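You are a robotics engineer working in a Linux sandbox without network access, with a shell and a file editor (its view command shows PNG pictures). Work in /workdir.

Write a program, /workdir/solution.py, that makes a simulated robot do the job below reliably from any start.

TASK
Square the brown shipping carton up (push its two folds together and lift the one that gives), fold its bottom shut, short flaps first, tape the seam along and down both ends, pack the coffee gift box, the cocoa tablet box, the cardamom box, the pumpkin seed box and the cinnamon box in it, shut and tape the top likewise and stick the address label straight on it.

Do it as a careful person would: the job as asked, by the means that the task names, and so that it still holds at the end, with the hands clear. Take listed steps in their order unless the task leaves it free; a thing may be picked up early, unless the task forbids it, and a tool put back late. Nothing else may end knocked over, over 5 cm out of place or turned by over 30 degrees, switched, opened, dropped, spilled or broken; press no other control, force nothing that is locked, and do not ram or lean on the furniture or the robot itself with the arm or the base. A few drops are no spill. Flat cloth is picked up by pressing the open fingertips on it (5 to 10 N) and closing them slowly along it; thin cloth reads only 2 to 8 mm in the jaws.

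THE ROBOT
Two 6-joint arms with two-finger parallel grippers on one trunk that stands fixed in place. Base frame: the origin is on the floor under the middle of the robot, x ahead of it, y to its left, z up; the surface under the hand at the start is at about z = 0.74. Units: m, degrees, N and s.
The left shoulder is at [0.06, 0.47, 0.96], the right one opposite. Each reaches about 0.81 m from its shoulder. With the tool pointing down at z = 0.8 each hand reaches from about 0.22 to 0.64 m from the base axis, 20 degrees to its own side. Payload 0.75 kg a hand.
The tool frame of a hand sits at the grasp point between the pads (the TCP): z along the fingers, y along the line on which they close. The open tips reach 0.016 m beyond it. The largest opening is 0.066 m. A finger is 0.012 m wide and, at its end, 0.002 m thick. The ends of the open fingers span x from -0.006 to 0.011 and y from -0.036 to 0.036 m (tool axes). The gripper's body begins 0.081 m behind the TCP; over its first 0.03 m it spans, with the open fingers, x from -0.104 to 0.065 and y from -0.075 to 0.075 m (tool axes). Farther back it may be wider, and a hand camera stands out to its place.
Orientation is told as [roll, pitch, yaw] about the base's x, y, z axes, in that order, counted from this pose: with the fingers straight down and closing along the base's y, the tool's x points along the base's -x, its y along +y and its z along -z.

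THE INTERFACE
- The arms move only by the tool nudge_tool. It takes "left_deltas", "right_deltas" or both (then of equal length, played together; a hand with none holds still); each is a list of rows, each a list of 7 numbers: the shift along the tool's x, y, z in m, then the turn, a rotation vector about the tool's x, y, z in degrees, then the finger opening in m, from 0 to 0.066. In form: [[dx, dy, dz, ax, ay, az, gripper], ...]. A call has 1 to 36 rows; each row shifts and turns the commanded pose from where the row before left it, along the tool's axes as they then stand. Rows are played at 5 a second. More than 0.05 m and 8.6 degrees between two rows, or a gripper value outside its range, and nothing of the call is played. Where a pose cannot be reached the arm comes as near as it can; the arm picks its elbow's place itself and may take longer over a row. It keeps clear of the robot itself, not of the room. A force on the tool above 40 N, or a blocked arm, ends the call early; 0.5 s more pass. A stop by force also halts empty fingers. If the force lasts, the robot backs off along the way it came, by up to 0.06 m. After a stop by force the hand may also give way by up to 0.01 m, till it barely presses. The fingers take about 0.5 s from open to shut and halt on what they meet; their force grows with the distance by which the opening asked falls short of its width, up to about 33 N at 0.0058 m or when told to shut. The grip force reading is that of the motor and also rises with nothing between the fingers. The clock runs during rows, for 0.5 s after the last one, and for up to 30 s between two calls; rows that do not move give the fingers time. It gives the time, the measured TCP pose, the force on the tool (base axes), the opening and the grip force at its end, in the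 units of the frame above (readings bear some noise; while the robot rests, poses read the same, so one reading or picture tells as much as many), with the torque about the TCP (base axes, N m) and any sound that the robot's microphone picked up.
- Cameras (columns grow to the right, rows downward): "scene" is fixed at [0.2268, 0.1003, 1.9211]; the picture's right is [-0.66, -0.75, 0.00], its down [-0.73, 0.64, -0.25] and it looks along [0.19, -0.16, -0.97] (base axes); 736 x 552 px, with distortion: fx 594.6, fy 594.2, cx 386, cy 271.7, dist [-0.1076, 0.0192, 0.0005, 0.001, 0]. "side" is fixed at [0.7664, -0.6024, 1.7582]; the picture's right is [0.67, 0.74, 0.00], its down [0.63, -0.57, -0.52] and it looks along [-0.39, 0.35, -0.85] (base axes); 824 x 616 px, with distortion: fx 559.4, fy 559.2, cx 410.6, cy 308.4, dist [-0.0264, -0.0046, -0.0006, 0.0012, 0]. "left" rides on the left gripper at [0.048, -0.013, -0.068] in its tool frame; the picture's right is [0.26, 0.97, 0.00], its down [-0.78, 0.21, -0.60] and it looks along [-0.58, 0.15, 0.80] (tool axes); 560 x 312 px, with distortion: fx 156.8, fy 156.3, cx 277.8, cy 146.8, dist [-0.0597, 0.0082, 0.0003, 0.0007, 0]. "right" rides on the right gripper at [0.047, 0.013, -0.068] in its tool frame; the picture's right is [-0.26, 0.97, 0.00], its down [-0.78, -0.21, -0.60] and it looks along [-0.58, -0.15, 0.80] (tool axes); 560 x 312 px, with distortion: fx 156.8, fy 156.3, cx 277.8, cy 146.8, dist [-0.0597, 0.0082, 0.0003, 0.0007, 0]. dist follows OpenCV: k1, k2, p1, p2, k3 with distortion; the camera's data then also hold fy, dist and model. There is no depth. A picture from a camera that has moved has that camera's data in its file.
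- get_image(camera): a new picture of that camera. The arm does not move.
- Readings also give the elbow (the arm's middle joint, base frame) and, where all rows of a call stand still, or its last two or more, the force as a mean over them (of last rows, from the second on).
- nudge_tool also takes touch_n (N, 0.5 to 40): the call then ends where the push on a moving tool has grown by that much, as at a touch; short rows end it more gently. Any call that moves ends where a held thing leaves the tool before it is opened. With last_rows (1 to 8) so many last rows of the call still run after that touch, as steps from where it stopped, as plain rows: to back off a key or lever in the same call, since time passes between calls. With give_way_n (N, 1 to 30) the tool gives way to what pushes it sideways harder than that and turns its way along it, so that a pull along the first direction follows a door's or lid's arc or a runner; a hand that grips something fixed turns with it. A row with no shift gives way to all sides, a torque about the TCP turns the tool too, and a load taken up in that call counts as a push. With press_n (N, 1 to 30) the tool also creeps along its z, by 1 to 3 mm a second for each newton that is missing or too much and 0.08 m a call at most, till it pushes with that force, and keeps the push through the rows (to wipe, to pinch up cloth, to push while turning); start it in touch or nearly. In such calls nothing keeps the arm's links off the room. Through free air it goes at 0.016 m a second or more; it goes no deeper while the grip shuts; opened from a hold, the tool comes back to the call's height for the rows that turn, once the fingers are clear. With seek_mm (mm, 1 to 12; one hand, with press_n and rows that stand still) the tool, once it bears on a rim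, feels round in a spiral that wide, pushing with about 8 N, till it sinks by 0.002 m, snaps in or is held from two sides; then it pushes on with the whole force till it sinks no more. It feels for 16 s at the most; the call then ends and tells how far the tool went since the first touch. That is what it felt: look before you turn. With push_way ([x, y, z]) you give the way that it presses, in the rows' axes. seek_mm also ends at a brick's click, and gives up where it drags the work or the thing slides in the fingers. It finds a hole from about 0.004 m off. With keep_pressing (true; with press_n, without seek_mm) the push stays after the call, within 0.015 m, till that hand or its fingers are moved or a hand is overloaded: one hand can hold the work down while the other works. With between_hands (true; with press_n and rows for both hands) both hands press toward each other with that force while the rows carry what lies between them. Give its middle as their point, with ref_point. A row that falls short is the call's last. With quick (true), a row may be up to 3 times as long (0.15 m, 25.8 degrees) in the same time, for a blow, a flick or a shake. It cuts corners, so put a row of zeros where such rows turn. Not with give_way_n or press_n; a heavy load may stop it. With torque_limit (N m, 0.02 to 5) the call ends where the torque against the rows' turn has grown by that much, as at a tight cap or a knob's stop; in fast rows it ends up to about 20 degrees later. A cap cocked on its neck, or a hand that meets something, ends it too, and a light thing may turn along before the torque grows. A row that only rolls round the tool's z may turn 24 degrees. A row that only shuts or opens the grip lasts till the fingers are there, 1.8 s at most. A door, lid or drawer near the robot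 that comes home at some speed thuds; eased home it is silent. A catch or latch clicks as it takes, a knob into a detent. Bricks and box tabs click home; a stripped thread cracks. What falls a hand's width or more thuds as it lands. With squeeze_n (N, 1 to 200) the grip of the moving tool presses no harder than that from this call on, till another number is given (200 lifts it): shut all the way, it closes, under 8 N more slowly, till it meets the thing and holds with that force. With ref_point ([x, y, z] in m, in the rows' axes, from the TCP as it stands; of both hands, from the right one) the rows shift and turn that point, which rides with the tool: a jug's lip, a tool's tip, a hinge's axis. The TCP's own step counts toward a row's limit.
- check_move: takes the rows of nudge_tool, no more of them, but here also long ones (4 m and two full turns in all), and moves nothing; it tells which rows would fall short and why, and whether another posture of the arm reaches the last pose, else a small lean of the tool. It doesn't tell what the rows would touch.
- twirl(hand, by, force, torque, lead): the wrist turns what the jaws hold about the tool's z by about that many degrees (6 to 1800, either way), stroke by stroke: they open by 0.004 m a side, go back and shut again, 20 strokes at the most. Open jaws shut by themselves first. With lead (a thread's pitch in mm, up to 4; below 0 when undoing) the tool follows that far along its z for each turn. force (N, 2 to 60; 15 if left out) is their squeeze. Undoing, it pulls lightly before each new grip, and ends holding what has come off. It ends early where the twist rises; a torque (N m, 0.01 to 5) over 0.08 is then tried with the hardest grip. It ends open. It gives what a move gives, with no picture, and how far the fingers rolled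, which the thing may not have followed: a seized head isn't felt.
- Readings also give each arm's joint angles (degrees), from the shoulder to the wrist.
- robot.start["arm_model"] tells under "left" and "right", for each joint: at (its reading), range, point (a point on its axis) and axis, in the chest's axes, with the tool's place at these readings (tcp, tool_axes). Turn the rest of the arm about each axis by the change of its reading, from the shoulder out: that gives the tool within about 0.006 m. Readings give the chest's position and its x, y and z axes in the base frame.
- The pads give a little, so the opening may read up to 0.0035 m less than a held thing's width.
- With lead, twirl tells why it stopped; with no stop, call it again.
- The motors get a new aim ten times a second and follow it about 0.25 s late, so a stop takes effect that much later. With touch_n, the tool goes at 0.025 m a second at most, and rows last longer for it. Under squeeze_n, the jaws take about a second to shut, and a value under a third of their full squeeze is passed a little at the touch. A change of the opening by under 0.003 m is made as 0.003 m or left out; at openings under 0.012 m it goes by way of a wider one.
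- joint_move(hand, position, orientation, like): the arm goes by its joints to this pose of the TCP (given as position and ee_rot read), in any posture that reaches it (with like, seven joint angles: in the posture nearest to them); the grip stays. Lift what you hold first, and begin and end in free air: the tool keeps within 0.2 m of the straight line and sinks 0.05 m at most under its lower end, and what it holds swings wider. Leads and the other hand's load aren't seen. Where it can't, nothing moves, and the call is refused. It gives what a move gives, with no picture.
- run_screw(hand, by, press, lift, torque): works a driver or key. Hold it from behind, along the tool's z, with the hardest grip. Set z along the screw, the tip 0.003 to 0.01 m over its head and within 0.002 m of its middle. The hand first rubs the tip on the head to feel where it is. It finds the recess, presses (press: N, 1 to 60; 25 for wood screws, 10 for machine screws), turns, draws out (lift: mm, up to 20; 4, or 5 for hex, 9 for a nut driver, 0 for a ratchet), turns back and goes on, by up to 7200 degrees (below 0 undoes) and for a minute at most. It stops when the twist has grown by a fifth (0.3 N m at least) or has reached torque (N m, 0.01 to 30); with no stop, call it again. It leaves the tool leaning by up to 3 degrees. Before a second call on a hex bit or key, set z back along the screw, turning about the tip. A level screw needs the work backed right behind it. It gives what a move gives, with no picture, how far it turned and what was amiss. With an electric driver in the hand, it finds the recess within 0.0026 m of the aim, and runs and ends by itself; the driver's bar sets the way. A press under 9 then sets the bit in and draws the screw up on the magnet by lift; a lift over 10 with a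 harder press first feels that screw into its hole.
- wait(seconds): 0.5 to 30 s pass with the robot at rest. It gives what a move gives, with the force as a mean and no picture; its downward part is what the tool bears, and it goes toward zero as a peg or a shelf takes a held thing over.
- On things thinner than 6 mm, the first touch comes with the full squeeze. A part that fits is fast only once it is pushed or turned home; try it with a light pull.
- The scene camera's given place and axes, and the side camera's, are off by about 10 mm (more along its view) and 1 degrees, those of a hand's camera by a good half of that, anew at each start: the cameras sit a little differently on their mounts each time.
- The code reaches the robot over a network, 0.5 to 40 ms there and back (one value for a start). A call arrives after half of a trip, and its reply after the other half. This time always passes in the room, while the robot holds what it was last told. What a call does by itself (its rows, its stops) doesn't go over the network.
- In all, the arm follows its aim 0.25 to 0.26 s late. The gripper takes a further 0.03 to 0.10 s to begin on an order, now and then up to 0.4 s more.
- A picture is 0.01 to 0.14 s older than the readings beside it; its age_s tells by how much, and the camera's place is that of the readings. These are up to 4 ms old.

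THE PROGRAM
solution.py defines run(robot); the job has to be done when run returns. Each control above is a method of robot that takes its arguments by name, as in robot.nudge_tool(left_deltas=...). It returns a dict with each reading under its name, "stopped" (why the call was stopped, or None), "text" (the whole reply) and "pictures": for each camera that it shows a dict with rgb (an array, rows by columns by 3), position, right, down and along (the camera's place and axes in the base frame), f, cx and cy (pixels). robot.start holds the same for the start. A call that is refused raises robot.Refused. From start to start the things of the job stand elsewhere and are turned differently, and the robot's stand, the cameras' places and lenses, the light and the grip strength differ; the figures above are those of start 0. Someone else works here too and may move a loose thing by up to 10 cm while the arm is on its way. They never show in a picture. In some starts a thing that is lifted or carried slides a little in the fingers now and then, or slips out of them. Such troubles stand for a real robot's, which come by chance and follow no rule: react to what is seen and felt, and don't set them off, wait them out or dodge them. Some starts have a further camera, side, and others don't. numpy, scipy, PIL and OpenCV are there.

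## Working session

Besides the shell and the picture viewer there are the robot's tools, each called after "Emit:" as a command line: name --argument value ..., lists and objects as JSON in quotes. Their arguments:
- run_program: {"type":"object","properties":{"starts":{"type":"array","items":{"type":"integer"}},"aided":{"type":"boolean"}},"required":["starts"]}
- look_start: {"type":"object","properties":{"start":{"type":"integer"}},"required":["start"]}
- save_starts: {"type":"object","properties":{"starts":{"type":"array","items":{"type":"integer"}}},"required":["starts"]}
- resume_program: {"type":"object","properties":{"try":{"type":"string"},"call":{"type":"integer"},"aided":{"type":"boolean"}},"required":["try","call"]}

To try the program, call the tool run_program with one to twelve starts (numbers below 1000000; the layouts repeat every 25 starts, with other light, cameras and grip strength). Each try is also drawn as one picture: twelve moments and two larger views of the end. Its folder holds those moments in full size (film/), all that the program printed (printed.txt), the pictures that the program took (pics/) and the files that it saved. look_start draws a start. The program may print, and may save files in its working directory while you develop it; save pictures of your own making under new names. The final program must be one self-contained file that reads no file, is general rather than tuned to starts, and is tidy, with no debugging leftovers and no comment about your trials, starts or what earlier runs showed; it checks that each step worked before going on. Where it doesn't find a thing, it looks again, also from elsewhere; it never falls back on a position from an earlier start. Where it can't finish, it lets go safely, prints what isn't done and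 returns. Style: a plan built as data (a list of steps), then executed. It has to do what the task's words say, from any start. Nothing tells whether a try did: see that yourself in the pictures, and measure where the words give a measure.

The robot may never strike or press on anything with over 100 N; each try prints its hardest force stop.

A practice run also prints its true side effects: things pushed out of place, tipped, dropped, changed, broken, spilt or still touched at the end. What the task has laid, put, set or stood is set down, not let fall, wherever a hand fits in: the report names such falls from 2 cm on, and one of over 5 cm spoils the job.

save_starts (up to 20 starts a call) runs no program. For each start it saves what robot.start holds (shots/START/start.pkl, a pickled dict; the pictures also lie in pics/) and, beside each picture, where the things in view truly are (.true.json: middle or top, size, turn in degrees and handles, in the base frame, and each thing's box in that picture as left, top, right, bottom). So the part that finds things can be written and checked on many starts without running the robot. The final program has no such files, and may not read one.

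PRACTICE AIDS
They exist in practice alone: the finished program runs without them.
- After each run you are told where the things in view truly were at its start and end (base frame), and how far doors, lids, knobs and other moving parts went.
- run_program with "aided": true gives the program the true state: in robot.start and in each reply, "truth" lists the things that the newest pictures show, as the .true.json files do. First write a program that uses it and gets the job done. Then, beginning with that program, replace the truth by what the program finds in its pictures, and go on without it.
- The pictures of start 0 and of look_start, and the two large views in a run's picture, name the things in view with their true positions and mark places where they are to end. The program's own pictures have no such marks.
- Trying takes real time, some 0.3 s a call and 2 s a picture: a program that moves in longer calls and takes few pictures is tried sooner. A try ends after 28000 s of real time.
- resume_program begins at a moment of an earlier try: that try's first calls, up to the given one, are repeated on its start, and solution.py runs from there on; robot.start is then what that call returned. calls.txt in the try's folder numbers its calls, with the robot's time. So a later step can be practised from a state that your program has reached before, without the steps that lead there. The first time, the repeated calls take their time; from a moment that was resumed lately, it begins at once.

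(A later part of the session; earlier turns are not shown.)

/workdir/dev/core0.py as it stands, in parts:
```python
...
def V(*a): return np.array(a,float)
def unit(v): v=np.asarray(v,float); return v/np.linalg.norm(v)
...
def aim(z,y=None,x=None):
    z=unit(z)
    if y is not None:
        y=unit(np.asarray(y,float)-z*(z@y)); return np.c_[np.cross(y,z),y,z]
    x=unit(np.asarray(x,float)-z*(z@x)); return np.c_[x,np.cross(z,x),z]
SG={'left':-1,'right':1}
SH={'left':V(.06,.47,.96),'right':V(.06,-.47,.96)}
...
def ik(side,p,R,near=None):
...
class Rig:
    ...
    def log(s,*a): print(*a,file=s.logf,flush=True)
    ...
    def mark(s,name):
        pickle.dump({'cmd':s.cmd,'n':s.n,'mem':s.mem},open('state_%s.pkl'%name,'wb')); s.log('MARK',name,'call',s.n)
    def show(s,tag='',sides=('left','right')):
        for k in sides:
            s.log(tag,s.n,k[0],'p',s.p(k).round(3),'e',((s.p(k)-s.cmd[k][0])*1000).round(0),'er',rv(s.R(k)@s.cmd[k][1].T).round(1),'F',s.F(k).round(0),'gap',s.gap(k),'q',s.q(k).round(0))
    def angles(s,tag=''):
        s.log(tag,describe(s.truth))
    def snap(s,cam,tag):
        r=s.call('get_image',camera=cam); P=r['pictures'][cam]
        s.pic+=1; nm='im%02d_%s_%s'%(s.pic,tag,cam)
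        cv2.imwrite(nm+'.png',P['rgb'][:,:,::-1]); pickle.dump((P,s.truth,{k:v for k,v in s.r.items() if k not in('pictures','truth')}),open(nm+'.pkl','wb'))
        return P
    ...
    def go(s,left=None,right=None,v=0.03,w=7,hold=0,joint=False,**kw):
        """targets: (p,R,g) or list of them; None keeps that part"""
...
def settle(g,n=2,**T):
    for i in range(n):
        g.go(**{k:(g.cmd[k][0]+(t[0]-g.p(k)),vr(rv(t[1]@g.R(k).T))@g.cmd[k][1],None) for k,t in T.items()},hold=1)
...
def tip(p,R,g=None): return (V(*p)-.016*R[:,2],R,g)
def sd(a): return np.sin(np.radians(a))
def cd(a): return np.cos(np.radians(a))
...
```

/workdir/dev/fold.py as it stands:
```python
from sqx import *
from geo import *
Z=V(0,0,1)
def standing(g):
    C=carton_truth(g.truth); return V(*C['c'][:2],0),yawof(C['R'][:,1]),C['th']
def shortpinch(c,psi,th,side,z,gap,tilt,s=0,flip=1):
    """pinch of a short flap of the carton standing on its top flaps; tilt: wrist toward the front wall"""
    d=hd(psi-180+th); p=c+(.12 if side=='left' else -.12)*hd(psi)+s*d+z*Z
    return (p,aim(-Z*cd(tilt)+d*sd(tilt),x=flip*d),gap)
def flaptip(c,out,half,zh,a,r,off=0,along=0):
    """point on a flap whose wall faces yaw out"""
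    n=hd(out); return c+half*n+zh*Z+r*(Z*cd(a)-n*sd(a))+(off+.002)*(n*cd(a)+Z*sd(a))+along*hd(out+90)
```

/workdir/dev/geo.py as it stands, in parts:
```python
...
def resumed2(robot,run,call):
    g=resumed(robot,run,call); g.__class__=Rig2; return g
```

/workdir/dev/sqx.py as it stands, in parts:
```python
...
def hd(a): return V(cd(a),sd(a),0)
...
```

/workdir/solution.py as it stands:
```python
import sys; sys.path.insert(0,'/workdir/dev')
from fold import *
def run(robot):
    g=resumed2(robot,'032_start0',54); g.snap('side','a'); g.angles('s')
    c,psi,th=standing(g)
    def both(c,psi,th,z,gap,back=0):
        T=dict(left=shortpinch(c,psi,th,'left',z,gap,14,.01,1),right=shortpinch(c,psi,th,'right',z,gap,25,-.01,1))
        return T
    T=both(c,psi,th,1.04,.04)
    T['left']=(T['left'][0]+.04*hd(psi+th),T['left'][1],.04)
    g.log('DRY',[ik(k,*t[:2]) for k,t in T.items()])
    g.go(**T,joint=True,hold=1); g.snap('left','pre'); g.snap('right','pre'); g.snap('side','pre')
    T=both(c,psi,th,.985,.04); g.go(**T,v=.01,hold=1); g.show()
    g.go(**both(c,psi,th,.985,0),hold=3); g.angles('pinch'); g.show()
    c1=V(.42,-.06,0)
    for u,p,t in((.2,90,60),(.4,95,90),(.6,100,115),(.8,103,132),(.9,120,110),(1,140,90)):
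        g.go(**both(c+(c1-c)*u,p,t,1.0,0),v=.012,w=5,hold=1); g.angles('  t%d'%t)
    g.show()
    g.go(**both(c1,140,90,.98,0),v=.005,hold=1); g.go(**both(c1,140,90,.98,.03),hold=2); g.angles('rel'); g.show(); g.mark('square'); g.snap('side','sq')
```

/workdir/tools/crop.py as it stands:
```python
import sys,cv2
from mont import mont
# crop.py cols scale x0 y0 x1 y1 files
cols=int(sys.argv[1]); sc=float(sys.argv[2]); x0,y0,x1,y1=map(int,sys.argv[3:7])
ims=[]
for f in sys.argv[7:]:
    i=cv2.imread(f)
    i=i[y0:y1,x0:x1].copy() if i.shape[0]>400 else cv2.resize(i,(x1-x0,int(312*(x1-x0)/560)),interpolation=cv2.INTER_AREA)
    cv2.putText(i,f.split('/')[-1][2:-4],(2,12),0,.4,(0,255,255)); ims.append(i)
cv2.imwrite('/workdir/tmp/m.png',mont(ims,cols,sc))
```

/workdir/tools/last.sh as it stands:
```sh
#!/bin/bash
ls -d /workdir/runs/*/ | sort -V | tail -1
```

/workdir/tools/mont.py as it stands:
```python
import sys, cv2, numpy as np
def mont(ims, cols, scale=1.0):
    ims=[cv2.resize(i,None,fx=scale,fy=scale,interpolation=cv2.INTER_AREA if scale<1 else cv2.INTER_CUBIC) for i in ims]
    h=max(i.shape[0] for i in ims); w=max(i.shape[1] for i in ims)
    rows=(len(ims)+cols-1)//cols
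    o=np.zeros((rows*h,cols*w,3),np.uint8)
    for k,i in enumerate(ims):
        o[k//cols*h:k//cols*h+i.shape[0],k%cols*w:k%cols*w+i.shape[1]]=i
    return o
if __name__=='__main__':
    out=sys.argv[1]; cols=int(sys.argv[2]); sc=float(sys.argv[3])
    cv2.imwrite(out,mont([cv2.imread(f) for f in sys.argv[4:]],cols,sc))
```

```bash
cd /workdir; sed -i "s/gap,14,.01,1)/gap,14,.01,-1)/" solution.py; python3 tools/dry.py
```

```text
DRY [array([ 48.2712,  30.9658,  49.9439,   3.3853,  85.5031, -13.947 ]), array([ 48.6515,  18.9828,  71.6241, -23.4884,  98.1571, -70.5665])]
   warn 60 l finger-fb:0@6
   warn 61 l finger-lb:-2@0
   warn 61 r finger-rb:-2@0
   warn 62 l finger-lb:-1@0
   warn 62 r finger-rb:-1@0
   warn 63 l finger-lb:4@0
   warn 63 r finger-rb:0@0
[(17, 'run'), (126, 'go')] RuntimeError('unreach right [ 0.4315 -0.1972  1.    ] [  36.5726    4.9173   99.1194   -0.8554   50.9747 -178.036 ]')
```

```bash
cd /workdir; sed -i "s/gap,25,-.01,1)/gap,25,-.01,-1)/" solution.py; python3 tools/dry.py | grep -v 'finger-[lr]b'
```

```text
DRY [array([ 48.2712,  30.9658,  49.9439,   3.3853,  85.5031, -13.947 ]), array([ 48.6515,  18.9828,  71.6241, -23.4884,  98.1571, 109.4335])]
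   warn 60 l finger-fb:0@6
   warn 64 l finger-fb:-1@4
   warn 65 l finger-fb:0@4
   warn 65 r finger-bb:3@4
dry ok
```

Emit:
resume_program --try "032_start0" --call 54 --aided true

```text
start 0: the program ran to its end; ended at 104 s after 16 calls; force stops 0; side effects: none; picture: runs/033_start0/film.png
truly, at the start (base frame, m): coffee gift box middle [0.403, 0.417, 0.76], turned -174.0 degrees; brown shipping carton inside top [0.425, -0.035, 0.828], turned -90.0 degrees; cocoa tablet box middle [0.345, 0.258, 0.758], turned -48.0 degrees; cardamom box middle [0.481, 0.371, 0.755], turned 174.0 degrees; pumpkin seed box middle [0.378, -0.599, 0.756], turned -132.0 degrees; cinnamon box middle [0.569, -0.592, 0.754], turned 11.0 degrees; address label middle [0.58, 0.21, 0.815], turned -90.0 degrees; brown shipping carton back bottom flap middle [0.376, -0.205, 0.752], turned to 0.0 degrees (shut 90.0, open 0.0); brown shipping carton left bottom flap middle [0.38, 0.0, 0.749], turned to 0.0 degrees (shut 90.0, open 0.0); brown shipping carton right bottom flap middle [0.38, -0.24, 0.745], turned to -0.0 degrees (shut 90.0, open 0.0); brown shipping carton back wall middle [0.47, -0.205, 0.752], turned to 178.0 degrees (shut 90.0, open 0.0); brown shipping carton right wall middle [0.47, -0.24, 0.745], turned to 2.0 degrees (shut 90.0, open 0.0); brown shipping carton front bottom flap middle [0.376, -0.035, 0.742], turned to 0.0 degrees (shut 90.0, open 0.0); brown shipping carton left wall middle [0.47, 0.0, 0.749], turned to 2.0 degrees (shut 90.0, open 0.0); brown shipping carton back top flap middle [0.564, -0.205, 0.752], turned to 0.0 degrees (shut 90.0, open 0.0); brown shipping carton right top flap middle [0.56, -0.24, 0.745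], turned to -0.0 degrees (shut 90.0, open 0.0)
truly, at the end (base frame, m): brown shipping carton middle [0.471, -0.006, 0.875], turned -88.0 degrees; coffee gift box middle [0.403, 0.417, 0.76], turned -174.0 degrees; brown shipping carton inside top [0.548, -0.004, 0.935], turned -88.0 degrees; cocoa tablet box middle [0.345, 0.258, 0.758], turned -48.0 degrees; cardamom box middle [0.481, 0.371, 0.755], turned 174.0 degrees; pumpkin seed box middle [0.378, -0.599, 0.756], turned -132.0 degrees; cinnamon box middle [0.569, -0.592, 0.754], turned 11.0 degrees; address label middle [0.58, 0.21, 0.815], turned -90.0 degrees; brown shipping carton right bottom flap middle [0.509, -0.196, 0.97], turned to -1.7 degrees (shut 90.0, open 0.0); brown shipping carton back bottom flap middle [0.562, -0.141, 0.986], turned to -2.5 degrees (shut 90.0, open 0.0); brown shipping carton right wall middle [0.526, -0.194, 0.882], turned to 36.4 degrees (shut 90.0, open 0.0); brown shipping carton back wall middle [0.578, -0.14, 0.893], turned to 143.6 degrees (shut 90.0, open 0.0); brown shipping carton front bottom flap middle [0.455, -0.007, 0.967], turned to 1.4 degrees (shut 90.0, open 0.0); brown shipping carton left bottom flap middle [0.507, 0.047, 0.974], turned to -1.4 degrees (shut 90.0, open 0.0); brown shipping carton right top flap middle [0.543, -0.193, 0.794], turned to -0.5 degrees (shut 90.0, open 0.0); brown shipping carton back top flap middle [0.596, -0.138, 0.801], turned to -0.2 degrees (shut 90.0, open 0.0)
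truly, parts that move: brown shipping carton back bottom flap turns from 90 (shut) to 0 (open) degrees: 0 at the start, -4.1 to 0 on the way, -2.5 at the end; brown shipping carton left bottom flap turns from 90 (shut) to 0 (open) degrees: 0 at the start, -10.8 to 0 on the way, -1.4 at the end; brown shipping carton right bottom flap turns from 90 (shut) to 0 (open) degrees: -0 at the start, -8.7 to 0.2 on the way, -1.7 at the end; brown shipping carton back wall turns from 90 (shut) to 0 (open) degrees: 178 at the start, 133.6 to 178 on the way, 143.6 at the end; brown shipping carton right wall turns from 90 (shut) to 0 (open) degrees: 2 at the start, 2 to 46.4 on the way, 36.4 at the end; brown shipping carton front bottom flap turns from 90 (shut) to 0 (open) degrees: 0 at the start, -1.4 to 15.8 on the way, 1.4 at the end; brown shipping carton left wall turns from 90 (shut) to 0 (open) degrees: 2 at the start, 2 to 46.4 on the way, 37.6 at the end; brown shipping carton back top flap turns from 90 (shut) to 0 (open) degrees: 0 at the start, -0.2 to 0 on the way, -0.2 at the end
```

```bash
cd /workdir; cat $(tools/last.sh)/log.txt | grep -v warn | cut -c1-150
```

```text
s th=34.0 c=[ 0.417 -0.093  0.876] top=[ 0. -0. -1.] long=[ 0.11  0.99 -0.  ] bb=-0 fb=0 lb=0 rb=0 bt=-0 rt=1
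DRY [array([ 48.2712,  30.9658,  49.9439,   3.3853,  85.5031, -13.947 ]), array([ 48.6515,  18.9828,  71.6241, -23.4884,  98.1571, 109.4335])]
 60 l p [0.442 0.027 1.028] e [ 7. 10. 43.] er [-2.8 -3.1  0.8] F [-9. 18. 16.] gap 0.0392 q [ 48.  37.  42.   3.  83. -13.]
 60 r p [ 0.402 -0.204  0.986] e [3. 0. 1.] er [-0.1 -0.3  0.1] F [7. 7. 6.] gap 0.0403 q [ 48.  20.  80. -24.  89. 113.]
pinch th=36.3 c=[ 0.42  -0.111  0.876] top=[-0. -0. -1.] long=[ 0.34  0.94 -0.  ] bb=-1 fb=16 lb=-11 rb=-1 rt=-0
 61 l p [0.438 0.019 1.028] e [ 3.  2. 43.] er [-3.5 -3.2  0.2] F [ 4. -4. 29.] gap 0.0 q [ 49.  38.  41.   3.  83. -13.]
 61 r p [ 0.401 -0.204  0.985] e [ 2. -0.  0.] er [-0.1 -0.2 -0. ] F [5. 5. 2.] gap 0.0 q [ 48.  20.  80. -23.  89. 113.]
  t60 th=37.2 c=[ 0.416 -0.109  0.876] top=[-0. -0. -1.] long=[ 0.34  0.94 -0.  ] bb=-1 fb=11 lb=-7 rb=-2 rt=-0
  t90 th=38.2 c=[ 0.415 -0.106  0.879] top=[ 0.03 -0.02 -1.  ] long=[ 0.33  0.95 -0.01] bb=-1 fb=6 lb=-3 rb=-2 bt=-0
  t115 th=39.0 c=[ 0.43  -0.1    0.885] top=[ 0.1  -0.05 -0.99] long=[ 0.21  0.98 -0.03] bb=-2 fb=6 lb=-3 rb=-2 rt=-0
  t132 th=39.5 c=[ 0.438 -0.095  0.89 ] top=[ 0.14 -0.07 -0.99] long=[ 0.14  0.99 -0.05] bb=-2 fb=6 lb=-3 rb=-2 rt=-0
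  t110 th=46.4 c=[ 0.458 -0.088  0.889] top=[ 0.26 -0.01 -0.97] long=[-0.02  1.   -0.02] bb=-4 fb=-1 lb=-2 rb=-2 rt=-0
  t90 th=37.6 c=[ 0.526 -0.068  0.883] top=[ 0.15  0.02 -0.99] long=[-0.12  0.99  0.  ] bb=-3 fb=1 lb=-1 rb=-2 rt=-0
 67 l p [0.334 0.026 1.004] e [-0.  1.  4.] er [-0.4 -0.2  0.1] F [-8. 17. -7.] gap 0.0 q [ 63.  41.  39. -13. 105. 110.]
 67 r p [ 0.506 -0.148  1.002] e [ 1. -3.  2.] er [ 0.1 -0.2 -0.1] F [-12.  -8.  -4.] gap 0.0 q [ 33.  22.  74.   8.  60. -19.]
rel th=36.4 c=[ 0.524 -0.073  0.884] top=[ 0.19  0.02 -0.98] long=[-0.03  1.    0.01] bb=-2 fb=1 lb=-1 rb=-2 bt=-0 rt=-0
 69 l p [0.335 0.024 0.977] e [ 0. -0. -3.] er [0.2 0.1 0.1] F [ 6. -9.  4.] gap 0.0301 q [ 63.  41.  44. -13. 100. 112.]
 69 r p [ 0.507 -0.147  0.986] e [ 2. -2.  6.] er [ 0.3 -0.6 -0.3] F [1. 0. 4.] gap 0.0301 q [ 33.  23.  76.   8.  57. -19.]
MARK square call 69
```

```bash
cd /workdir; d=$(tools/last.sh); grep warn $d/log.txt | head -5 | cut -c1-200; python3 tools/crop.py 2 1.3 200 0 700 400 $d/im01_a_side.png $d/im04_pre_side.png
```

```text
   warn 60 l finger-fb:-2@6 finger-lb:-2@6
   warn 60 r finger-rb:0@6 finger-bb:1@6
   warn 61 l finger-fb:-2@0
   warn 62 l finger-fb:1@0
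   warn 62 r finger-rb:-1@0
```

View /workdir/tmp/m.png

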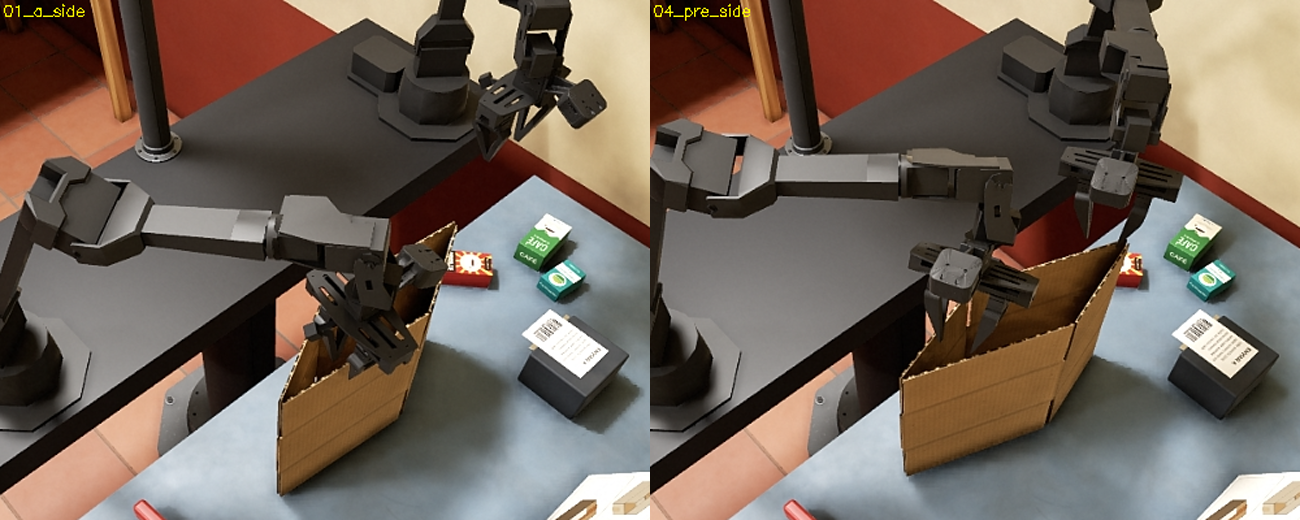

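```bash
cd /workdir; python3 - <<'EOF'
s=open('solution.py').read()
s=s.replace("    c,psi,th=standing(g)\n","    g.go(right=(g.cmd['right'][0]+V(0,-.03,.05),None)); c,psi,th=standing(g)\n")
s=s.replace("T=both(c,psi,th,1.04,.04)","T=both(c,psi,th,1.05,.04)").replace("    T['left']=(T['left'][0]+.04*hd(psi+th),T['left'][1],.04)\n","    T['left']=(T['left'][0]+.03*hd(psi+th),T['left'][1],.04)\n")
s=s.replace("g.snap('side','pre')\n","g.snap('side','pre'); c,psi,th=standing(g); g.angles('pre')\n    T=both(c,psi,th,1.033,.04); g.go(**T,hold=1); settle(g,1,**T); g.show()\n")
open('solution.py','w').write(s)
EOF
python3 tools/dry.py | grep -v 'finger-[lr]b'
```

```text
DRY [array([ 48.5437,  34.7806,  41.4132,   3.3108,  90.1954, -13.4047]), array([ 48.6515,  18.9962,  69.6939, -23.6102,  99.9144, 108.658 ])]
   warn 63 l finger-fb:0@4
   warn 67 l finger-fb:-1@4
   warn 68 l finger-fb:0@4
   warn 68 r finger-bb:3@4
dry ok
```

Emit:
resume_program --try "032_start0" --call 54 --aided true

```text
start 0: the program ran to its end; ended at 107 s after 19 calls; force stops 0; side effects: none; picture: runs/034_start0/film.png
truly, at the start (base frame, m): coffee gift box middle [0.403, 0.417, 0.76], turned -174.0 degrees; brown shipping carton inside top [0.425, -0.035, 0.828], turned -90.0 degrees; cocoa tablet box middle [0.345, 0.258, 0.758], turned -48.0 degrees; cardamom box middle [0.481, 0.371, 0.755], turned 174.0 degrees; pumpkin seed box middle [0.378, -0.599, 0.756], turned -132.0 degrees; cinnamon box middle [0.569, -0.592, 0.754], turned 11.0 degrees; address label middle [0.58, 0.21, 0.815], turned -90.0 degrees; brown shipping carton back bottom flap middle [0.376, -0.205, 0.752], turned to 0.0 degrees (shut 90.0, open 0.0); brown shipping carton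 left bottom flap middle [0.38, 0.0, 0.749], turned to 0.0 degrees (shut 90.0, open 0.0); brown shipping carton right bottom flap middle [0.38, -0.24, 0.745], turned to -0.0 degrees (shut 90.0, open 0.0); brown shipping carton back wall middle [0.47, -0.205, 0.752], turned to 178.0 degrees (shut 90.0, open 0.0); brown shipping carton right wall middle [0.47, -0.24, 0.745], turned to 2.0 degrees (shut 90.0, open 0.0); brown shipping carton front bottom flap middle [0.376, -0.035, 0.742], turned to 0.0 degrees (shut 90.0, open 0.0); brown shipping carton left wall middle [0.47, 0.0, 0.749], turned to 2.0 degrees (shut 90.0, open 0.0); brown shipping carton back top flap middle [0.564, -0.205, 0.752], turned to 0.0 degrees (shut 90.0, open 0.0); brown shipping carton right top flap middle [0.56, -0.24, 0.745], turned to -0.0 degrees (shut 90.0, open 0.0)
truly, at the end (base frame, m): brown shipping carton middle [0.353, -0.125, 0.876], turned -37.0 degrees; coffee gift box middle [0.403, 0.417, 0.76], turned -174.0 degrees; brown shipping carton inside top [0.406, -0.056, 0.921], turned -37.0 degrees; cocoa tablet box middle [0.345, 0.258, 0.758], turned -48.0 degrees; cardamom box middle [0.481, 0.371, 0.755], turned 174.0 degrees; pumpkin seed box middle [0.378, -0.599, 0.756], turned -132.0 degrees; cinnamon box middle [0.569, -0.592, 0.754], turned 11.0 degrees; address label middle [0.58, 0.21, 0.815], turned -90.0 degrees; brown shipping carton left bottom flap middle [0.317, 0.011, 0.966], turned to -0.3 degrees (shut 90.0, open 0.0); brown shipping carton right bottom flap middle [0.511, -0.136, 0.966], turned to 0.4 degrees (shut 90.0, open 0.0); brown shipping carton left wall middle [0.317, 0.011, 0.876], turned to 82.5 degrees (shut 90.0, open 0.0); brown shipping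 carton right wall middle [0.511, -0.136, 0.876], turned to 82.5 degrees (shut 90.0, open 0.0); brown shipping carton back bottom flap middle [0.475, -0.001, 0.97], turned to -0.5 degrees (shut 90.0, open 0.0); brown shipping carton front bottom flap middle [0.352, -0.126, 0.97], turned to -1.5 degrees (shut 90.0, open 0.0); brown shipping carton back wall middle [0.475, -0.001, 0.876], turned to 97.5 degrees (shut 90.0, open 0.0); brown shipping carton left top flap middle [0.316, 0.012, 0.787], turned to -1.3 degrees (shut 90.0, open 0.0)
truly, parts that move: brown shipping carton back bottom flap turns from 90 (shut) to 0 (open) degrees: 0 at the start, -0.5 to 0 on the way, -0.5 at the end; brown shipping carton left bottom flap turns from 90 (shut) to 0 (open) degrees: 0 at the start, -6.3 to 1 on the way, -0.3 at the end; brown shipping carton right bottom flap turns from 90 (shut) to 0 (open) degrees: -0 at the start, -0 to 6.4 on the way, 0.4 at the end; brown shipping carton back wall turns from 90 (shut) to 0 (open) degrees: 178 at the start, 51.5 to 178 on the way, 97.5 at the end; brown shipping carton right wall turns from 90 (shut) to 0 (open) degrees: 2 at the start, 2 to 128.5 on the way, 82.5 at the end; brown shipping carton front bottom flap turns from 90 (shut) to 0 (open) degrees: 0 at the start, -1.5 to 0.4 on the way, -1.5 at the end; brown shipping carton left wall turns from 90 (shut) to 0 (open) degrees: 2 at the start, 2 to 128.5 on the way, 82.5 at the end; brown shipping carton back top flap turns from 90 (shut) to 0 (open) degrees: 0 at the start, 0 to 0 on the way, -0 at the end
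```

```bash
cd /workdir; cat $(tools/last.sh)/log.txt | grep -v warn | cut -c1-150
```

```text
s th=34.0 c=[ 0.417 -0.093  0.876] top=[ 0. -0. -1.] long=[ 0.11  0.99 -0.  ] bb=-0 fb=0 lb=0 rb=0 bt=-0 rt=1
DRY [array([ 48.5461,  34.747 ,  41.4722,   3.3092,  90.1696, -13.3993]), array([ 48.6615,  18.9962,  69.6939, -23.6095,  99.9164, 108.6628])]
pre th=34.0 c=[ 0.417 -0.093  0.876] top=[-0. -0. -1.] long=[ 0.11  0.99 -0.  ] bb=-0 fb=0 lb=0 rb=0 rt=1
 62 l p [0.435 0.017 1.033] e [2. 1. 4.] er [-0.1  0.   0.2] F [-10.  11.  -6.] gap 0.0399 q [ 49.  48.  20.   3.  98. -12.]
 62 r p [ 0.4   -0.204  1.032] e [ 4.  2. -8.] er [-1.   0.6 -0.3] F [10. 12.  4.] gap 0.0403 q [ 49.  19.  73. -23.  97. 110.]
 63 l p [0.435 0.016 0.968] e [  0.  -1. -17.] er [1.6 1.5 0.1] F [ 16. -17.   4.] gap 0.0399 q [ 49.  44.  41.   3.  84. -13.]
 63 r p [ 0.401 -0.203  0.992] e [1. 1. 7.] er [ 0.8 -0.6 -0. ] F [1. 2. 5.] gap 0.0403 q [ 49.  20.  80. -23.  89. 113.]
pinch th=31.0 c=[ 0.416 -0.09   0.876] top=[ 0.  0. -1.] long=[0.09 1.   0.  ] bb=-0 fb=-0 lb=1 rb=-0 lt=-1
 64 l p [0.435 0.016 0.968] e [  0.  -1. -17.] er [1.3 1.1 0.3] F [ 15. -18.   3.] gap 0.0024 q [ 49.  43.  42.   3.  83. -13.]
 64 r p [ 0.401 -0.203  0.99 ] e [1. 0. 5.] er [ 0.5 -0.3  0.5] F [-2. -2.  5.] gap 0.0024 q [ 48.  20.  80. -23.  89. 113.]
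  t60 th=55.5 c=[ 0.416 -0.084  0.882] top=[ 0.02  0.04 -1.  ] long=[-0.02  1.    0.04] bb=-0 fb=-0 lb=-0 rb=3 lt=-1
  t90 th=84.1 c=[ 0.414 -0.077  0.89 ] top=[ 0.    0.09 -1.  ] long=[-0.12  0.99  0.09] bb=-0 fb=-0 lb=-2 rb=4 lt=-1
  t115 th=110.3 c=[ 0.41  -0.073  0.895] top=[-0.06  0.12 -0.99] long=[-0.19  0.97  0.13] bb=-0 fb=-0 lb=-6 rb=6 lt=-1
  t132 th=128.5 c=[ 0.412 -0.07   0.899] top=[-0.07  0.09 -0.99] long=[-0.22  0.97  0.1 ] bb=-0 fb=-2 lb=-5 rb=5 lt=-1 rt=-0
  t110 th=107.2 c=[ 0.416 -0.069  0.888] top=[-0.    0.04 -1.  ] long=[-0.5   0.87  0.04] bb=-0 fb=-2 lb=0 rb=1 lt=-1
  t90 th=88.0 c=[ 0.413 -0.062  0.897] top=[-0.06  0.09 -0.99] long=[-0.76  0.64  0.11] bb=-0 fb=-2 lb=-6 rb=5 lt=-1
 70 l p [0.334 0.024 1.001] e [-0. -1.  1.] er [ 0.1 -0.1 -0.3] F [-9. 20. -8.] gap 0.0024 q [ 63.  42.  38. -13. 105. 110.]
 70 r p [ 0.505 -0.149  1.001] e [-0. -4.  1.] er [ 0.2 -0.1 -0.3] F [-12.  -8.  -4.] gap 0.0024 q [ 33.  22.  74.   8.  60. -19.]
rel th=82.5 c=[ 0.414 -0.063  0.876] top=[-0.  0. -1.] long=[-0.8  0.6  0. ] bb=-0 fb=-2 lb=-0 rb=0 lt=-1
 72 l p [0.333 0.023 0.973] e [-2. -2. -7.] er [ 1.   0.2 -0. ] F [  6. -12.   3.] gap 0.0304 q [ 64.  42.  43. -13. 101. 112.]
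 72 r p [ 0.507 -0.144  0.986] e [1. 0. 6.] er [ 0.4 -0.3 -0.2] F [-3. -2.  1.] gap 0.0304 q [ 34.  23.  76.   8.  57. -19.]
MARK square call 72
```

```bash
cd /workdir; cat >> dev/fold.py <<'EOF'
def toward(side,p,deg):
    """tool z leaning so that the wrist goes toward the shoulder"""
    u=SH[side]-p; u[2]=0; return -Z*cd(deg)-unit(u)*sd(deg)
def comfy(side,ptip,x,maxr=.575,z0=None):
    for deg in range(0,60,2):
        z=toward(side,ptip,deg) if z0 is None else unit(z0+toward(side,ptip,deg)+Z)
        if np.linalg.norm(ptip-.2157*z-SH[side])<maxr: break
    return aim(z,x=x)
def shortpush(c,psi,zh,a,r,off=0,dz=0):
    T={}
    for k,out in(('left',psi),('right',psi+180)):
        p=flaptip(c,out,.12,zh,a,r,off+.005*cd(min(a,90)))+dz*Z
        T[k]=tip(p,comfy(k,p,-hd(out)),0)
    return T
def longpush(c,psi,zh,a,r,off=0,dz=0,along=(0,0)):
    T={}
    for k,out,al in(('left',psi-90,along[0]),('right',psi+90,along[1])):
        p=flaptip(c,out,.085,zh,a,r,off+.005*cd(min(a,90)))+dz*Z+al*hd(psi)
        T[k]=tip(p,comfy(k,p,-hd(out)),0)
    return T
def seq(L): return {k:[t[k] for t in L] for k in L[0]}
EOF
cat > solution.py <<'EOF'
import sys; sys.path.insert(0,'/workdir/dev')
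from fold import *
def run(robot):
    g=resumed2(robot,'034_start0',72); g.snap('side','a'); g.angles('s')
    g.go(**{k:(g.cmd[k][0]-.065*g.cmd[k][1][:,2]-(.03*hd(53) if k=='right' else .01*hd(-60)),None) for k in SG})
    c,psi,th=standing(g); S=lambda *a,**k:shortpush(c,psi,.923,*a,**k)
    T=S(0,.06,.03,.06); g.log('DRY',[ik(k,*t[:2]).round(0) for k,t in T.items()])
    g.go(**T,joint=True); T=S(0,.06,.02); g.go(**T,hold=1); settle(g,1,**T); g.show(); g.angles('pre')
    a0=0
    for top,r in((90,.06),(115,.055),(140,.05)):
        g.go(**seq([S(a,r) for a in np.linspace(a0,top,7)]),v=.008,hold=2); g.angles('at%d'%top); g.show()
        if top==140: g.snap('side','deep')
        a0=top-65
        g.go(**seq([S(a,r) for a in np.linspace(top,a0,5)]),v=.012,hold=2); g.angles('  rel'); g.mark('s%d'%top)
EOF
python3 tools/dry.py | grep -v 'finger-[lr]b'
```

```text
DRY [array([  62.,   28.,   50.,    0.,  100., -155.]), array([33., 30., 49., -0., 81., 71.])]
dry ok
```

Emit:
resume_program --try "034_start0" --call 72 --aided true

```text
start 0: the program ran to its end; ended at 141 s after 13 calls; force stops 1, the hardest at 40 N; side effects: enc carton left bottom is still touched; enc carton back bottom is still touched; enc carton right bottom is still touched; picture: runs/035_start0/film.png
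truly, at the start (base frame, m): coffee gift box middle [0.403, 0.417, 0.76], turned -174.0 degrees; brown shipping carton inside top [0.425, -0.035, 0.828], turned -90.0 degrees; cocoa tablet box middle [0.345, 0.258, 0.758], turned -48.0 degrees; cardamom box middle [0.481, 0.371, 0.755], turned 174.0 degrees; pumpkin seed box middle [0.378, -0.599, 0.756], turned -132.0 degrees; cinnamon box middle [0.569, -0.592, 0.754], turned 11.0 degrees; address label middle [0.58, 0.21, 0.815], turned -90.0 degrees; brown shipping carton back bottom flap middle [0.376, -0.205, 0.752], turned to 0.0 degrees (shut 90.0, open 0.0); brown shipping carton left bottom flap middle [0.38, 0.0, 0.749], turned to 0.0 degrees (shut 90.0, open 0.0); brown shipping carton right bottom flap middle [0.38, -0.24, 0.745], turned to -0.0 degrees (shut 90.0, open 0.0); brown shipping carton back wall middle [0.47, -0.205, 0.752], turned to 178.0 degrees (shut 90.0, open 0.0); brown shipping carton right wall middle [0.47, -0.24, 0.745], turned to 2.0 degrees (shut 90.0, open 0.0); brown shipping carton front bottom flap middle [0.376, -0.035, 0.742], turned to 0.0 degrees (shut 90.0, open 0.0); brown shipping carton left wall middle [0.47, 0.0, 0.749], turned to 2.0 degrees (shut 90.0, open 0.0); brown shipping carton back top flap middle [0.564, -0.205, 0.752], turned to 0.0 degrees (shut 90.0, open 0.0); brown shipping carton right top flap middle [0.56, -0.24, 0.745], turned to -0.0 degrees (shut 90.0, open 0.0)
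truly, at the end (base frame, m): brown shipping carton middle [0.331, -0.099, 0.876], turned 7.0 degrees; coffee gift box middle [0.403, 0.417, 0.76], turned -174.0 degrees; brown shipping carton inside top [0.32, -0.013, 0.921], turned 7.0 degrees; cocoa tablet box middle [0.345, 0.258, 0.758], turned -48.0 degrees; cardamom box middle [0.481, 0.371, 0.755], turned 174.0 degrees; pumpkin seed box middle [0.378, -0.599, 0.756], turned -132.0 degrees; cinnamon box middle [0.569, -0.592, 0.754], turned 11.0 degrees; address label middle [0.58, 0.21, 0.815], turned -90.0 degrees; brown shipping carton left bottom flap middle [0.29, -0.077, 0.966], turned to 11.5 degrees (shut 90.0, open 0.0); brown shipping carton front bottom flap middle [0.332, -0.107, 0.97], turned to -10.2 degrees (shut 90.0, open 0.0); brown shipping carton right bottom flap middle [0.525, -0.042, 0.966], turned to 1.5 degrees (shut 90.0, open 0.0); brown shipping carton right wall middle [0.526, -0.043, 0.876], turned to 21.4 degrees (shut 90.0, open 0.0); brown shipping carton left wall middle [0.286, -0.07, 0.876], turned to 21.4 degrees (shut 90.0, open 0.0); brown shipping carton back bottom flap middle [0.478, 0.001, 0.968], turned to -20.2 degrees (shut 90.0, open 0.0); brown shipping carton back wall middle [0.48, -0.014, 0.876], turned to 158.6 degrees (shut 90.0, open 0.0); brown shipping carton right top flap middle [0.526, -0.044, 0.787], turned to -1.2 degrees (shut 90.0, open 0.0)
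truly, parts that move: brown shipping carton back bottom flap turns from 90 (shut) to 0 (open) degrees: 0 at the start, -20.2 to 0 on the way, -20.2 at the end; brown shipping carton left bottom flap turns from 90 (shut) to 0 (open) degrees: 0 at the start, -6.3 to 14.8 on the way, 11.5 at the end; brown shipping carton right bottom flap turns from 90 (shut) to 0 (open) degrees: -0 at the start, -2.7 to 11.5 on the way, 1.5 at the end; brown shipping carton back wall turns from 90 (shut) to 0 (open) degrees: 178 at the start, 51.5 to 178 on the way, 158.6 at the end; brown shipping carton right wall turns from 90 (shut) to 0 (open) degrees: 2 at the start, 2 to 128.5 on the way, 21.4 at the end; brown shipping carton front bottom flap turns from 90 (shut) to 0 (open) degrees: 0 at the start, -13.7 to 0.4 on the way, -10.2 at the end; brown shipping carton left wall turns from 90 (shut) to 0 (open) degrees: 2 at the start, 2 to 128.5 on the way, 21.4 at the end; brown shipping carton back top flap turns from 90 (shut) to 0 (open) degrees: 0 at the start, 0 to 0 on the way, -0 at the end
```

```bash
cd /workdir; cat $(tools/last.sh)/log.txt | cut -c1-150
```

```text
s th=82.5 c=[ 0.414 -0.063  0.876] top=[-0.  0. -1.] long=[-0.8  0.6  0. ] bb=-0 fb=-2 lb=-0 rb=0 lt=-1
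DRY [array([  62.,   28.,   50.,   -0.,  100., -155.]), array([33., 30., 49.,  0., 81., 71.])]
 78 l p [0.297 0.025 0.999] e [ 1. -1.  8.] er [-0.5 -0.7  0.2] F [-2.  2.  1.] gap 0.0 q [  62.   31.   57.   -0.   92. -155.]
 78 r p [ 0.529 -0.154  1.   ] e [ 2. -2.  5.] er [ 0.5 -0.2 -0.2] F [3. 1. 4.] gap 0.0 q [34. 36. 48.  0. 83. 71.]
pre th=82.5 c=[ 0.414 -0.063  0.876] top=[-0.  0. -1.] long=[-0.8  0.6  0. ] bb=-0 fb=-2 lb=-0 rb=0 lt=-1
   warn 79 l finger-lb:1@0 rail-bb:2@20
   warn 79 r finger-rb:2@0
at90 th=15.7 c=[ 0.399 -0.064  0.876] top=[ 0. -0. -1.] long=[-1.    0.05 -0.  ] bb=-17 fb=-11 lb=12 rb=11
 79 l p [ 0.359 -0.031  0.968] e [-6. -6. 27.] er [-2.4 -1.3 -0.9] F [-9.  8. 13.] gap 0.0 q [  59.   40.   48.    0.   80. -159.]
 79 r p [ 0.467 -0.105  0.95 ] e [ 6. -5.  9.] er [ 0.5 -0.9 -0.8] F [7. 2. 7.] gap 0.0 q [42. 40. 51. -0. 86. 80.]
   warn 80 l finger-bb:0@0 finger-lb:2@0
   warn 80 r finger-fb:0@0 finger-rb:-1@0
  rel th=35.9 c=[ 0.388 -0.049  0.882] top=[ 0.    0.13 -0.99] long=[-1.    0.05  0.  ] bb=-18 fb=-6 lb=9 rb=2 lt=-1
MARK s90 call 80
   warn 81 l finger-bb:-2@2 finger-lb:-1@4 rail-bb:-2@10 rail-lb:-1@10 finger-b:0@12 motor-bb:-2@12 motor-lb:1@12
   warn 81 r finger-rb:-2@6 rail-fb:1@12 rail-rb:-2@12 finger-fb:3@12
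at115 th=18.6 c=[ 0.399 -0.065  0.876] top=[ 0. -0. -1.] long=[-1. -0. -0.] bb=-18 fb=-14 lb=15 rb=12 rt=-1
 81 l p [ 0.353 -0.03   0.957] e [ -5. -10.  39.] er [-4.1 -1.8 -0.8] F [-13.  14.  16.] gap 0.0 q [  60.   41.   47.    0.   81. -158.]
 81 r p [ 0.475 -0.106  0.934] e [ 6. -1. 16.] er [ 1.4 -1.7 -0.1] F [13. 10. 17.] gap 0.0 q [41. 42. 50.  0. 86. 78.]
   warn 82 l finger-bb:-2@0 finger-lb:-1@0 rail-bb:-2@0 rail-lb:-2@0 cam-bb:-2@0
   warn 82 r finger-fb:-2@0 finger-rb:-2@0 rail-fb:0@0 rail-rb:-2@0 cam-rb:-1@0
  rel th=26.5 c=[ 0.402 -0.053  0.879] top=[-0.    0.06 -1.  ] long=[-1.   -0.07 -0.  ] bb=-19 fb=-10 lb=12 rb=2 lt=-1
MARK s115 call 82
   warn 83 l finger-bb:-2@8 finger-lb:0@2 rail-bb:-2@8 rail-lb:-2@10 cam-bb:-2@12 finger-b:-2@12 finger-l:1@10 motor-bb:-1@12 motor-lb:-2@12
   warn 83 r finger-rb:-1@2 finger-fb:-2@6 rail-fb:-1@10 rail-rb:-2@8 cam-rb:-1@12 motor-fb:2@10 motor-rb:-1@12
STOP 83 stopped in row 15 (left hand): the force on the tool passed its limit at 40 N (the readings are from after the stop); the commanded pose is no
at140 th=20.1 c=[ 0.404 -0.053  0.876] top=[ 0. -0. -1.] long=[-0.99 -0.12 -0.  ] bb=-18 fb=-12 lb=13 rb=-3 rt=-1
 83 l p [ 0.352 -0.02   0.956] e [0. 0. 0.] er [0. 0. 0.] F [ 2. -2.  4.] gap 0.0 q [  59.   40.   49.   -0.   82. -158.]
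 83 r p [ 0.48  -0.106  0.934] e [0. 0. 0.] er [0. 0. 0.] F [-5. -4.  2.] gap 0.0 q [41. 42. 50.  1. 85. 76.]
   warn 85 l finger-bb:-2@8 finger-lb:-2@2 rail-bb:-2@6 rail-lb:-2@4 cam-bb:-1@4 finger-l:1@4 motor-bb:1@4 finger-b:4@6
   warn 85 r finger-rb:-2@10 rail-rb:-2@4 cam-rb:-2@0 cam-fb:1@2 motor-fb:3@6 finger-fb:-1@10 rail-fb:0@8
  rel th=21.4 c=[ 0.406 -0.057  0.876] top=[ 0. -0. -1.] long=[-0.99 -0.13 -0.  ] bb=-20 fb=-10 lb=12 rb=2 rt=-1
MARK s140 call 85
```

```bash
cd /workdir; d=$(tools/last.sh); ls $d/film; grep -n "" $d/calls.txt | tail -14 | cut -c1-100; python3 tools/crop.py 3 1.0 250 0 700 400 $(ls $d/film/*.png | head -6)
```

```text
00_79s.png
01_87s.png
02_92s.png
03_92s.png
04_99s.png
05_106s.png
06_116s.png
07_125s.png
08_134s.png
09_134s.png
10_141s.png
11_141s.png
72:72 107.0 s nudge_tool
73:73 107.0 s get_image
74:74 108.5 s nudge_tool
75:75 116.5 s nudge_tool
76:76 117.6 s nudge_tool
77:77 119.0 s nudge_tool
78:78 119.9 s nudge_tool
79:79 125.0 s nudge_tool
80:80 127.8 s nudge_tool
81:81 131.4 s nudge_tool
82:82 134.2 s nudge_tool
83:83 137.8 s nudge_tool
84:84 137.8 s get_image
85:85 141.4 s nudge_tool
```

View /workdir/tmp/m.png

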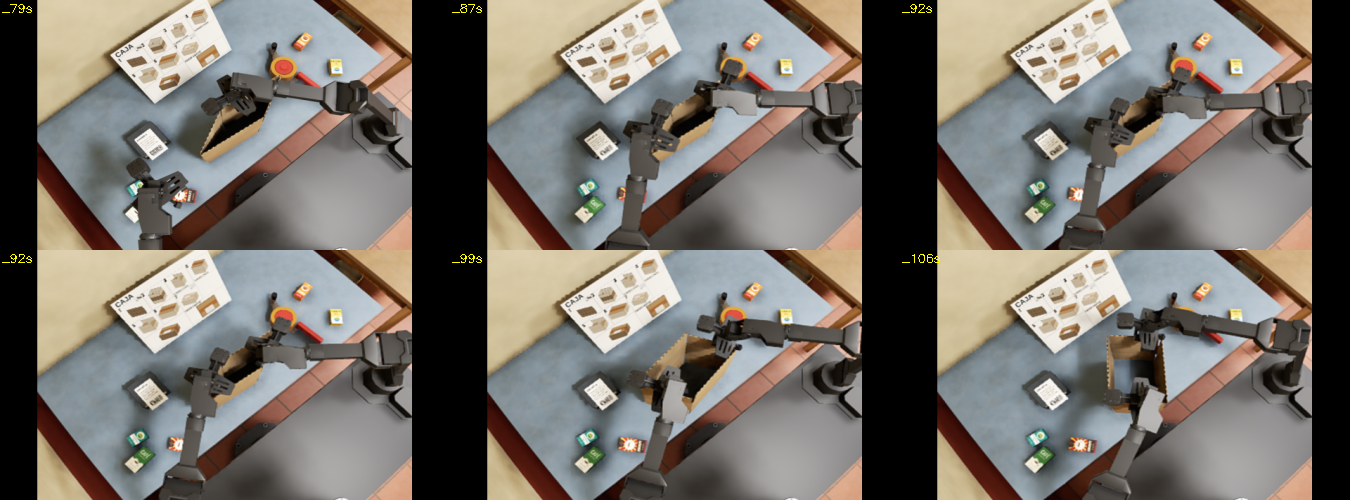

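```bash
cd /workdir; sed -i 's/def shortpush(c,psi,zh,a,r,off=0,dz=0):/def shortpush(c,psi,zh,a,r,off=0,dz=0,gap=.066,al=0):/; s/p=flaptip(c,out,.12,zh,a,r,off+.005\*cd(min(a,90)))+dz\*Z/p=flaptip(c,out,.12,zh,a,r,off+.005*cd(min(a,90)),al)+dz*Z/; 0,/comfy(k,p,-hd(out)),0)/s//comfy(k,p,-hd(out)),gap)/' dev/fold.py
cat > solution.py <<'EOF'
import sys; sys.path.insert(0,'/workdir/dev')
from fold import *
def run(robot):
    g=resumed2(robot,'035_start0',78); g.snap('side','a'); g.angles('s')
    c,psi,th=standing(g); S=lambda *a,**k:shortpush(c,psi,.923,*a,**k)
    g.go(**S(0,.06,.02),hold=3)
    for a in (0,15,30,45,60,75,90):
        g.go(**S(a,.06),v=.006,hold=1); g.angles('a%d'%a)
        if a in(15,45,90): g.snap('side','a%d'%a); g.show()
    g.mark('s90')
    g.go(**seq([S(a,.06) for a in np.linspace(90,25,5)]),v=.012,hold=2); g.angles('  rel')
EOF
python3 tools/dry.py | grep -v 'finger-[lr]b'
```

```text
   warn 89 l rail-bb:2@2
dry ok
```

Emit:
resume_program --try "035_start0" --call 78 --aided true

```text
start 0: the program ran to its end; ended at 134 s after 13 calls; force stops 0; side effects: enc carton left bottom is still touched; enc carton right bottom is still touched; enc carton back bottom is still touched; enc carton front bottom is still touched; picture: runs/036_start0/film.png
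truly, at the start (base frame, m): coffee gift box middle [0.403, 0.417, 0.76], turned -174.0 degrees; brown shipping carton inside top [0.425, -0.035, 0.828], turned -90.0 degrees; cocoa tablet box middle [0.345, 0.258, 0.758], turned -48.0 degrees; cardamom box middle [0.481, 0.371, 0.755], turned 174.0 degrees; pumpkin seed box middle [0.378, -0.599, 0.756], turned -132.0 degrees; cinnamon box middle [0.569, -0.592, 0.754], turned 11.0 degrees; address label middle [0.58, 0.21, 0.815], turned -90.0 degrees; brown shipping carton back bottom flap middle [0.376, -0.205, 0.752], turned to 0.0 degrees (shut 90.0, open 0.0); brown shipping carton left bottom flap middle [0.38, 0.0, 0.749], turned to 0.0 degrees (shut 90.0, open 0.0); brown shipping carton right bottom flap middle [0.38, -0.24, 0.745], turned to -0.0 degrees (shut 90.0, open 0.0); brown shipping carton back wall middle [0.47, -0.205, 0.752], turned to 178.0 degrees (shut 90.0, open 0.0); brown shipping carton right wall middle [0.47, -0.24, 0.745], turned to 2.0 degrees (shut 90.0, open 0.0); brown shipping carton front bottom flap middle [0.376, -0.035, 0.742], turned to 0.0 degrees (shut 90.0, open 0.0); brown shipping carton left wall middle [0.47, 0.0, 0.749], turned to 2.0 degrees (shut 90.0, open 0.0); brown shipping carton back top flap middle [0.564, -0.205, 0.752], turned to 0.0 degrees (shut 90.0, open 0.0); brown shipping carton right top flap middle [0.56, -0.24, 0.745], turned to -0.0 degrees (shut 90.0, open 0.0)
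truly, at the end (base frame, m): brown shipping carton middle [0.353, -0.13, 0.876], turned -11.0 degrees; coffee gift box middle [0.403, 0.417, 0.76], turned -174.0 degrees; brown shipping carton inside top [0.369, -0.045, 0.921], turned -11.0 degrees; cocoa tablet box middle [0.345, 0.258, 0.758], turned -48.0 degrees; cardamom box middle [0.481, 0.371, 0.755], turned 174.0 degrees; pumpkin seed box middle [0.378, -0.599, 0.756], turned -132.0 degrees; cinnamon box middle [0.569, -0.592, 0.754], turned 11.0 degrees; address label middle [0.58, 0.21, 0.815], turned -90.0 degrees; brown shipping carton right bottom flap middle [0.524, -0.083, 0.965], turned to 17.6 degrees (shut 90.0, open 0.0); brown shipping carton left bottom flap middle [0.302, -0.053, 0.965], turned to 15.0 degrees (shut 90.0, open 0.0); brown shipping carton right wall middle [0.533, -0.092, 0.877], turned to 55.1 degrees (shut 90.0, open 0.0); brown shipping carton left wall middle [0.295, -0.045, 0.877], turned to 55.1 degrees (shut 90.0, open 0.0); brown shipping carton back bottom flap middle [0.477, 0.003, 0.969], turned to -13.7 degrees (shut 90.0, open 0.0); brown shipping carton front bottom flap middle [0.351, -0.139, 0.969], turned to -12.5 degrees (shut 90.0, open 0.0); brown shipping carton back wall middle [0.475, -0.007, 0.877], turned to 124.9 degrees (shut 90.0, open 0.0); brown shipping carton right top flap middle [0.533, -0.092, 0.787], turned to -0.6 degrees (shut 90.0, open 0.0)
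truly, parts that move: brown shipping carton back bottom flap turns from 90 (shut) to 0 (open) degrees: 0 at the start, -27.9 to 0 on the way, -13.7 at the end; brown shipping carton left bottom flap turns from 90 (shut) to 0 (open) degrees: 0 at the start, -0.3 to 28.4 on the way, 15 at the end; brown shipping carton right bottom flap turns from 90 (shut) to 0 (open) degrees: -0 at the start, -0 to 29.9 on the way, 17.6 at the end; brown shipping carton back wall turns from 90 (shut) to 0 (open) degrees: 178 at the start, 97.4 to 178 on the way, 124.9 at the end; brown shipping carton right wall turns from 90 (shut) to 0 (open) degrees: 2 at the start, 2 to 82.6 on the way, 55.1 at the end; brown shipping carton front bottom flap turns from 90 (shut) to 0 (open) degrees: 0 at the start, -24.6 to 0 on the way, -12.5 at the end; brown shipping carton left wall turns from 90 (shut) to 0 (open) degrees: 2 at the start, 2 to 82.6 on the way, 55.1 at the end; brown shipping carton back top flap turns from 90 (shut) to 0 (open) degrees: 0 at the start, 0 to 0 on the way, 0 at the end
```

```bash
cd /workdir; d=$(tools/last.sh); cat $d/log.txt | cut -c1-150; python3 tools/crop.py 4 1.0 250 50 600 400 $d/im*side.png
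```

```text
s th=82.5 c=[ 0.414 -0.063  0.876] top=[-0.  0. -1.] long=[-0.8  0.6  0. ] bb=-0 fb=-2 lb=-0 rb=0 lt=-1
   warn 81 r finger-rb:-1@2
a0 th=82.6 c=[ 0.415 -0.064  0.876] top=[ 0. -0. -1.] long=[-0.8  0.6 -0. ] bb=-0 fb=-2 lb=7 rb=6 rt=-0
   warn 82 r finger-rb:1@0
a15 th=71.9 c=[ 0.403 -0.084  0.877] top=[ 0. -0. -1.] long=[-0.91  0.41 -0.  ] bb=-3 fb=-1 lb=10 rb=12 rt=-0
 83 l p [0.319 0.003 1.003] e [-6. -2.  4.] er [ 0.1 -0.1 -0.8] F [-3. -0.  3.] gap 0.0658 q [  61.   35.   48.   -0.   92. -157.]
 83 r p [ 0.507 -0.139  0.988] e [  6.  -8. -10.] er [-0.8  0.5 -0.9] F [-5. -8. -6.] gap 0.0658 q [37. 36. 51. -0. 84. 75.]
   warn 84 l finger-bb:3@2
   warn 84 r finger-rb:2@2
a30 th=59.8 c=[ 0.412 -0.074  0.876] top=[ 0. -0. -1.] long=[-0.98  0.22 -0.  ] bb=-7 fb=-6 lb=15 rb=13 rt=-0
   warn 85 l finger-bb:-1@0 finger-lb:3@2
   warn 85 r finger-fb:-1@2 finger-rb:0@0
a45 th=51.3 c=[ 0.413 -0.074  0.876] top=[ 0.  0. -1.] long=[-0.99  0.17 -0.  ] bb=-10 fb=-10 lb=18 rb=16 rt=-0
 86 l p [ 0.334 -0.018  0.996] e [-13.  -6.  11.] er [-0.5  0.1 -2. ] F [-10.   6.   5.] gap 0.0655 q [  60.   36.   49.    0.   84. -158.]
 86 r p [ 0.491 -0.127  0.993] e [ 13. -14.   8.] er [ 0.1 -1.4 -1.9] F [ -6. -14.  -2.] gap 0.0651 q [39. 37. 48. -1. 88. 78.]
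   warn 87 l finger-bb:0@2 finger-lb:-1@0
   warn 87 r finger-fb:-1@0 finger-rb:-1@2
a60 th=42.8 c=[ 0.415 -0.077  0.876] top=[ 0. -0. -1.] long=[-0.99  0.13 -0.  ] bb=-14 fb=-15 lb=21 rb=20 rt=-0
   warn 88 l finger-bb:-1@0 finger-lb:-1@0
   warn 88 r finger-fb:-2@2 finger-rb:-1@0
a75 th=35.5 c=[ 0.417 -0.08   0.876] top=[ 0. -0. -1.] long=[-0.99  0.12 -0.  ] bb=-23 fb=-20 lb=24 rb=28 lt=-1
   warn 89 l finger-bb:-1@0 finger-lb:-2@0
   warn 89 r finger-fb:0@0 finger-rb:-2@2
a90 th=32.1 c=[ 0.418 -0.081  0.876] top=[ 0. -0. -1.] long=[-0.99  0.1  -0.  ] bb=-28 fb=-25 lb=28 rb=30 lt=-1
 90 l p [ 0.349 -0.033  0.972] e [-16.  -9.  32.] er [-2.6 -1.  -1.8] F [-18.  16.  16.] gap 0.0648 q [  60.   39.   48.    0.   80. -159.]
 90 r p [ 0.486 -0.119  0.973] e [ 24. -19.  32.] er [ 1.  -3.9 -3.6] F [19.  0. 27.] gap 0.064 q [40. 38. 49. -2. 87. 81.]
MARK s90 call 90
   warn 91 l finger-bb:-2@2 finger-lb:-2@0
   warn 91 r finger-fb:-1@2 finger-rb:-2@0
  rel th=55.1 c=[ 0.414 -0.069  0.876] top=[ 0.  0. -1.] long=[-0.98  0.18 -0.  ] bb=-14 fb=-12 lb=15 rb=18 rt=-1
```

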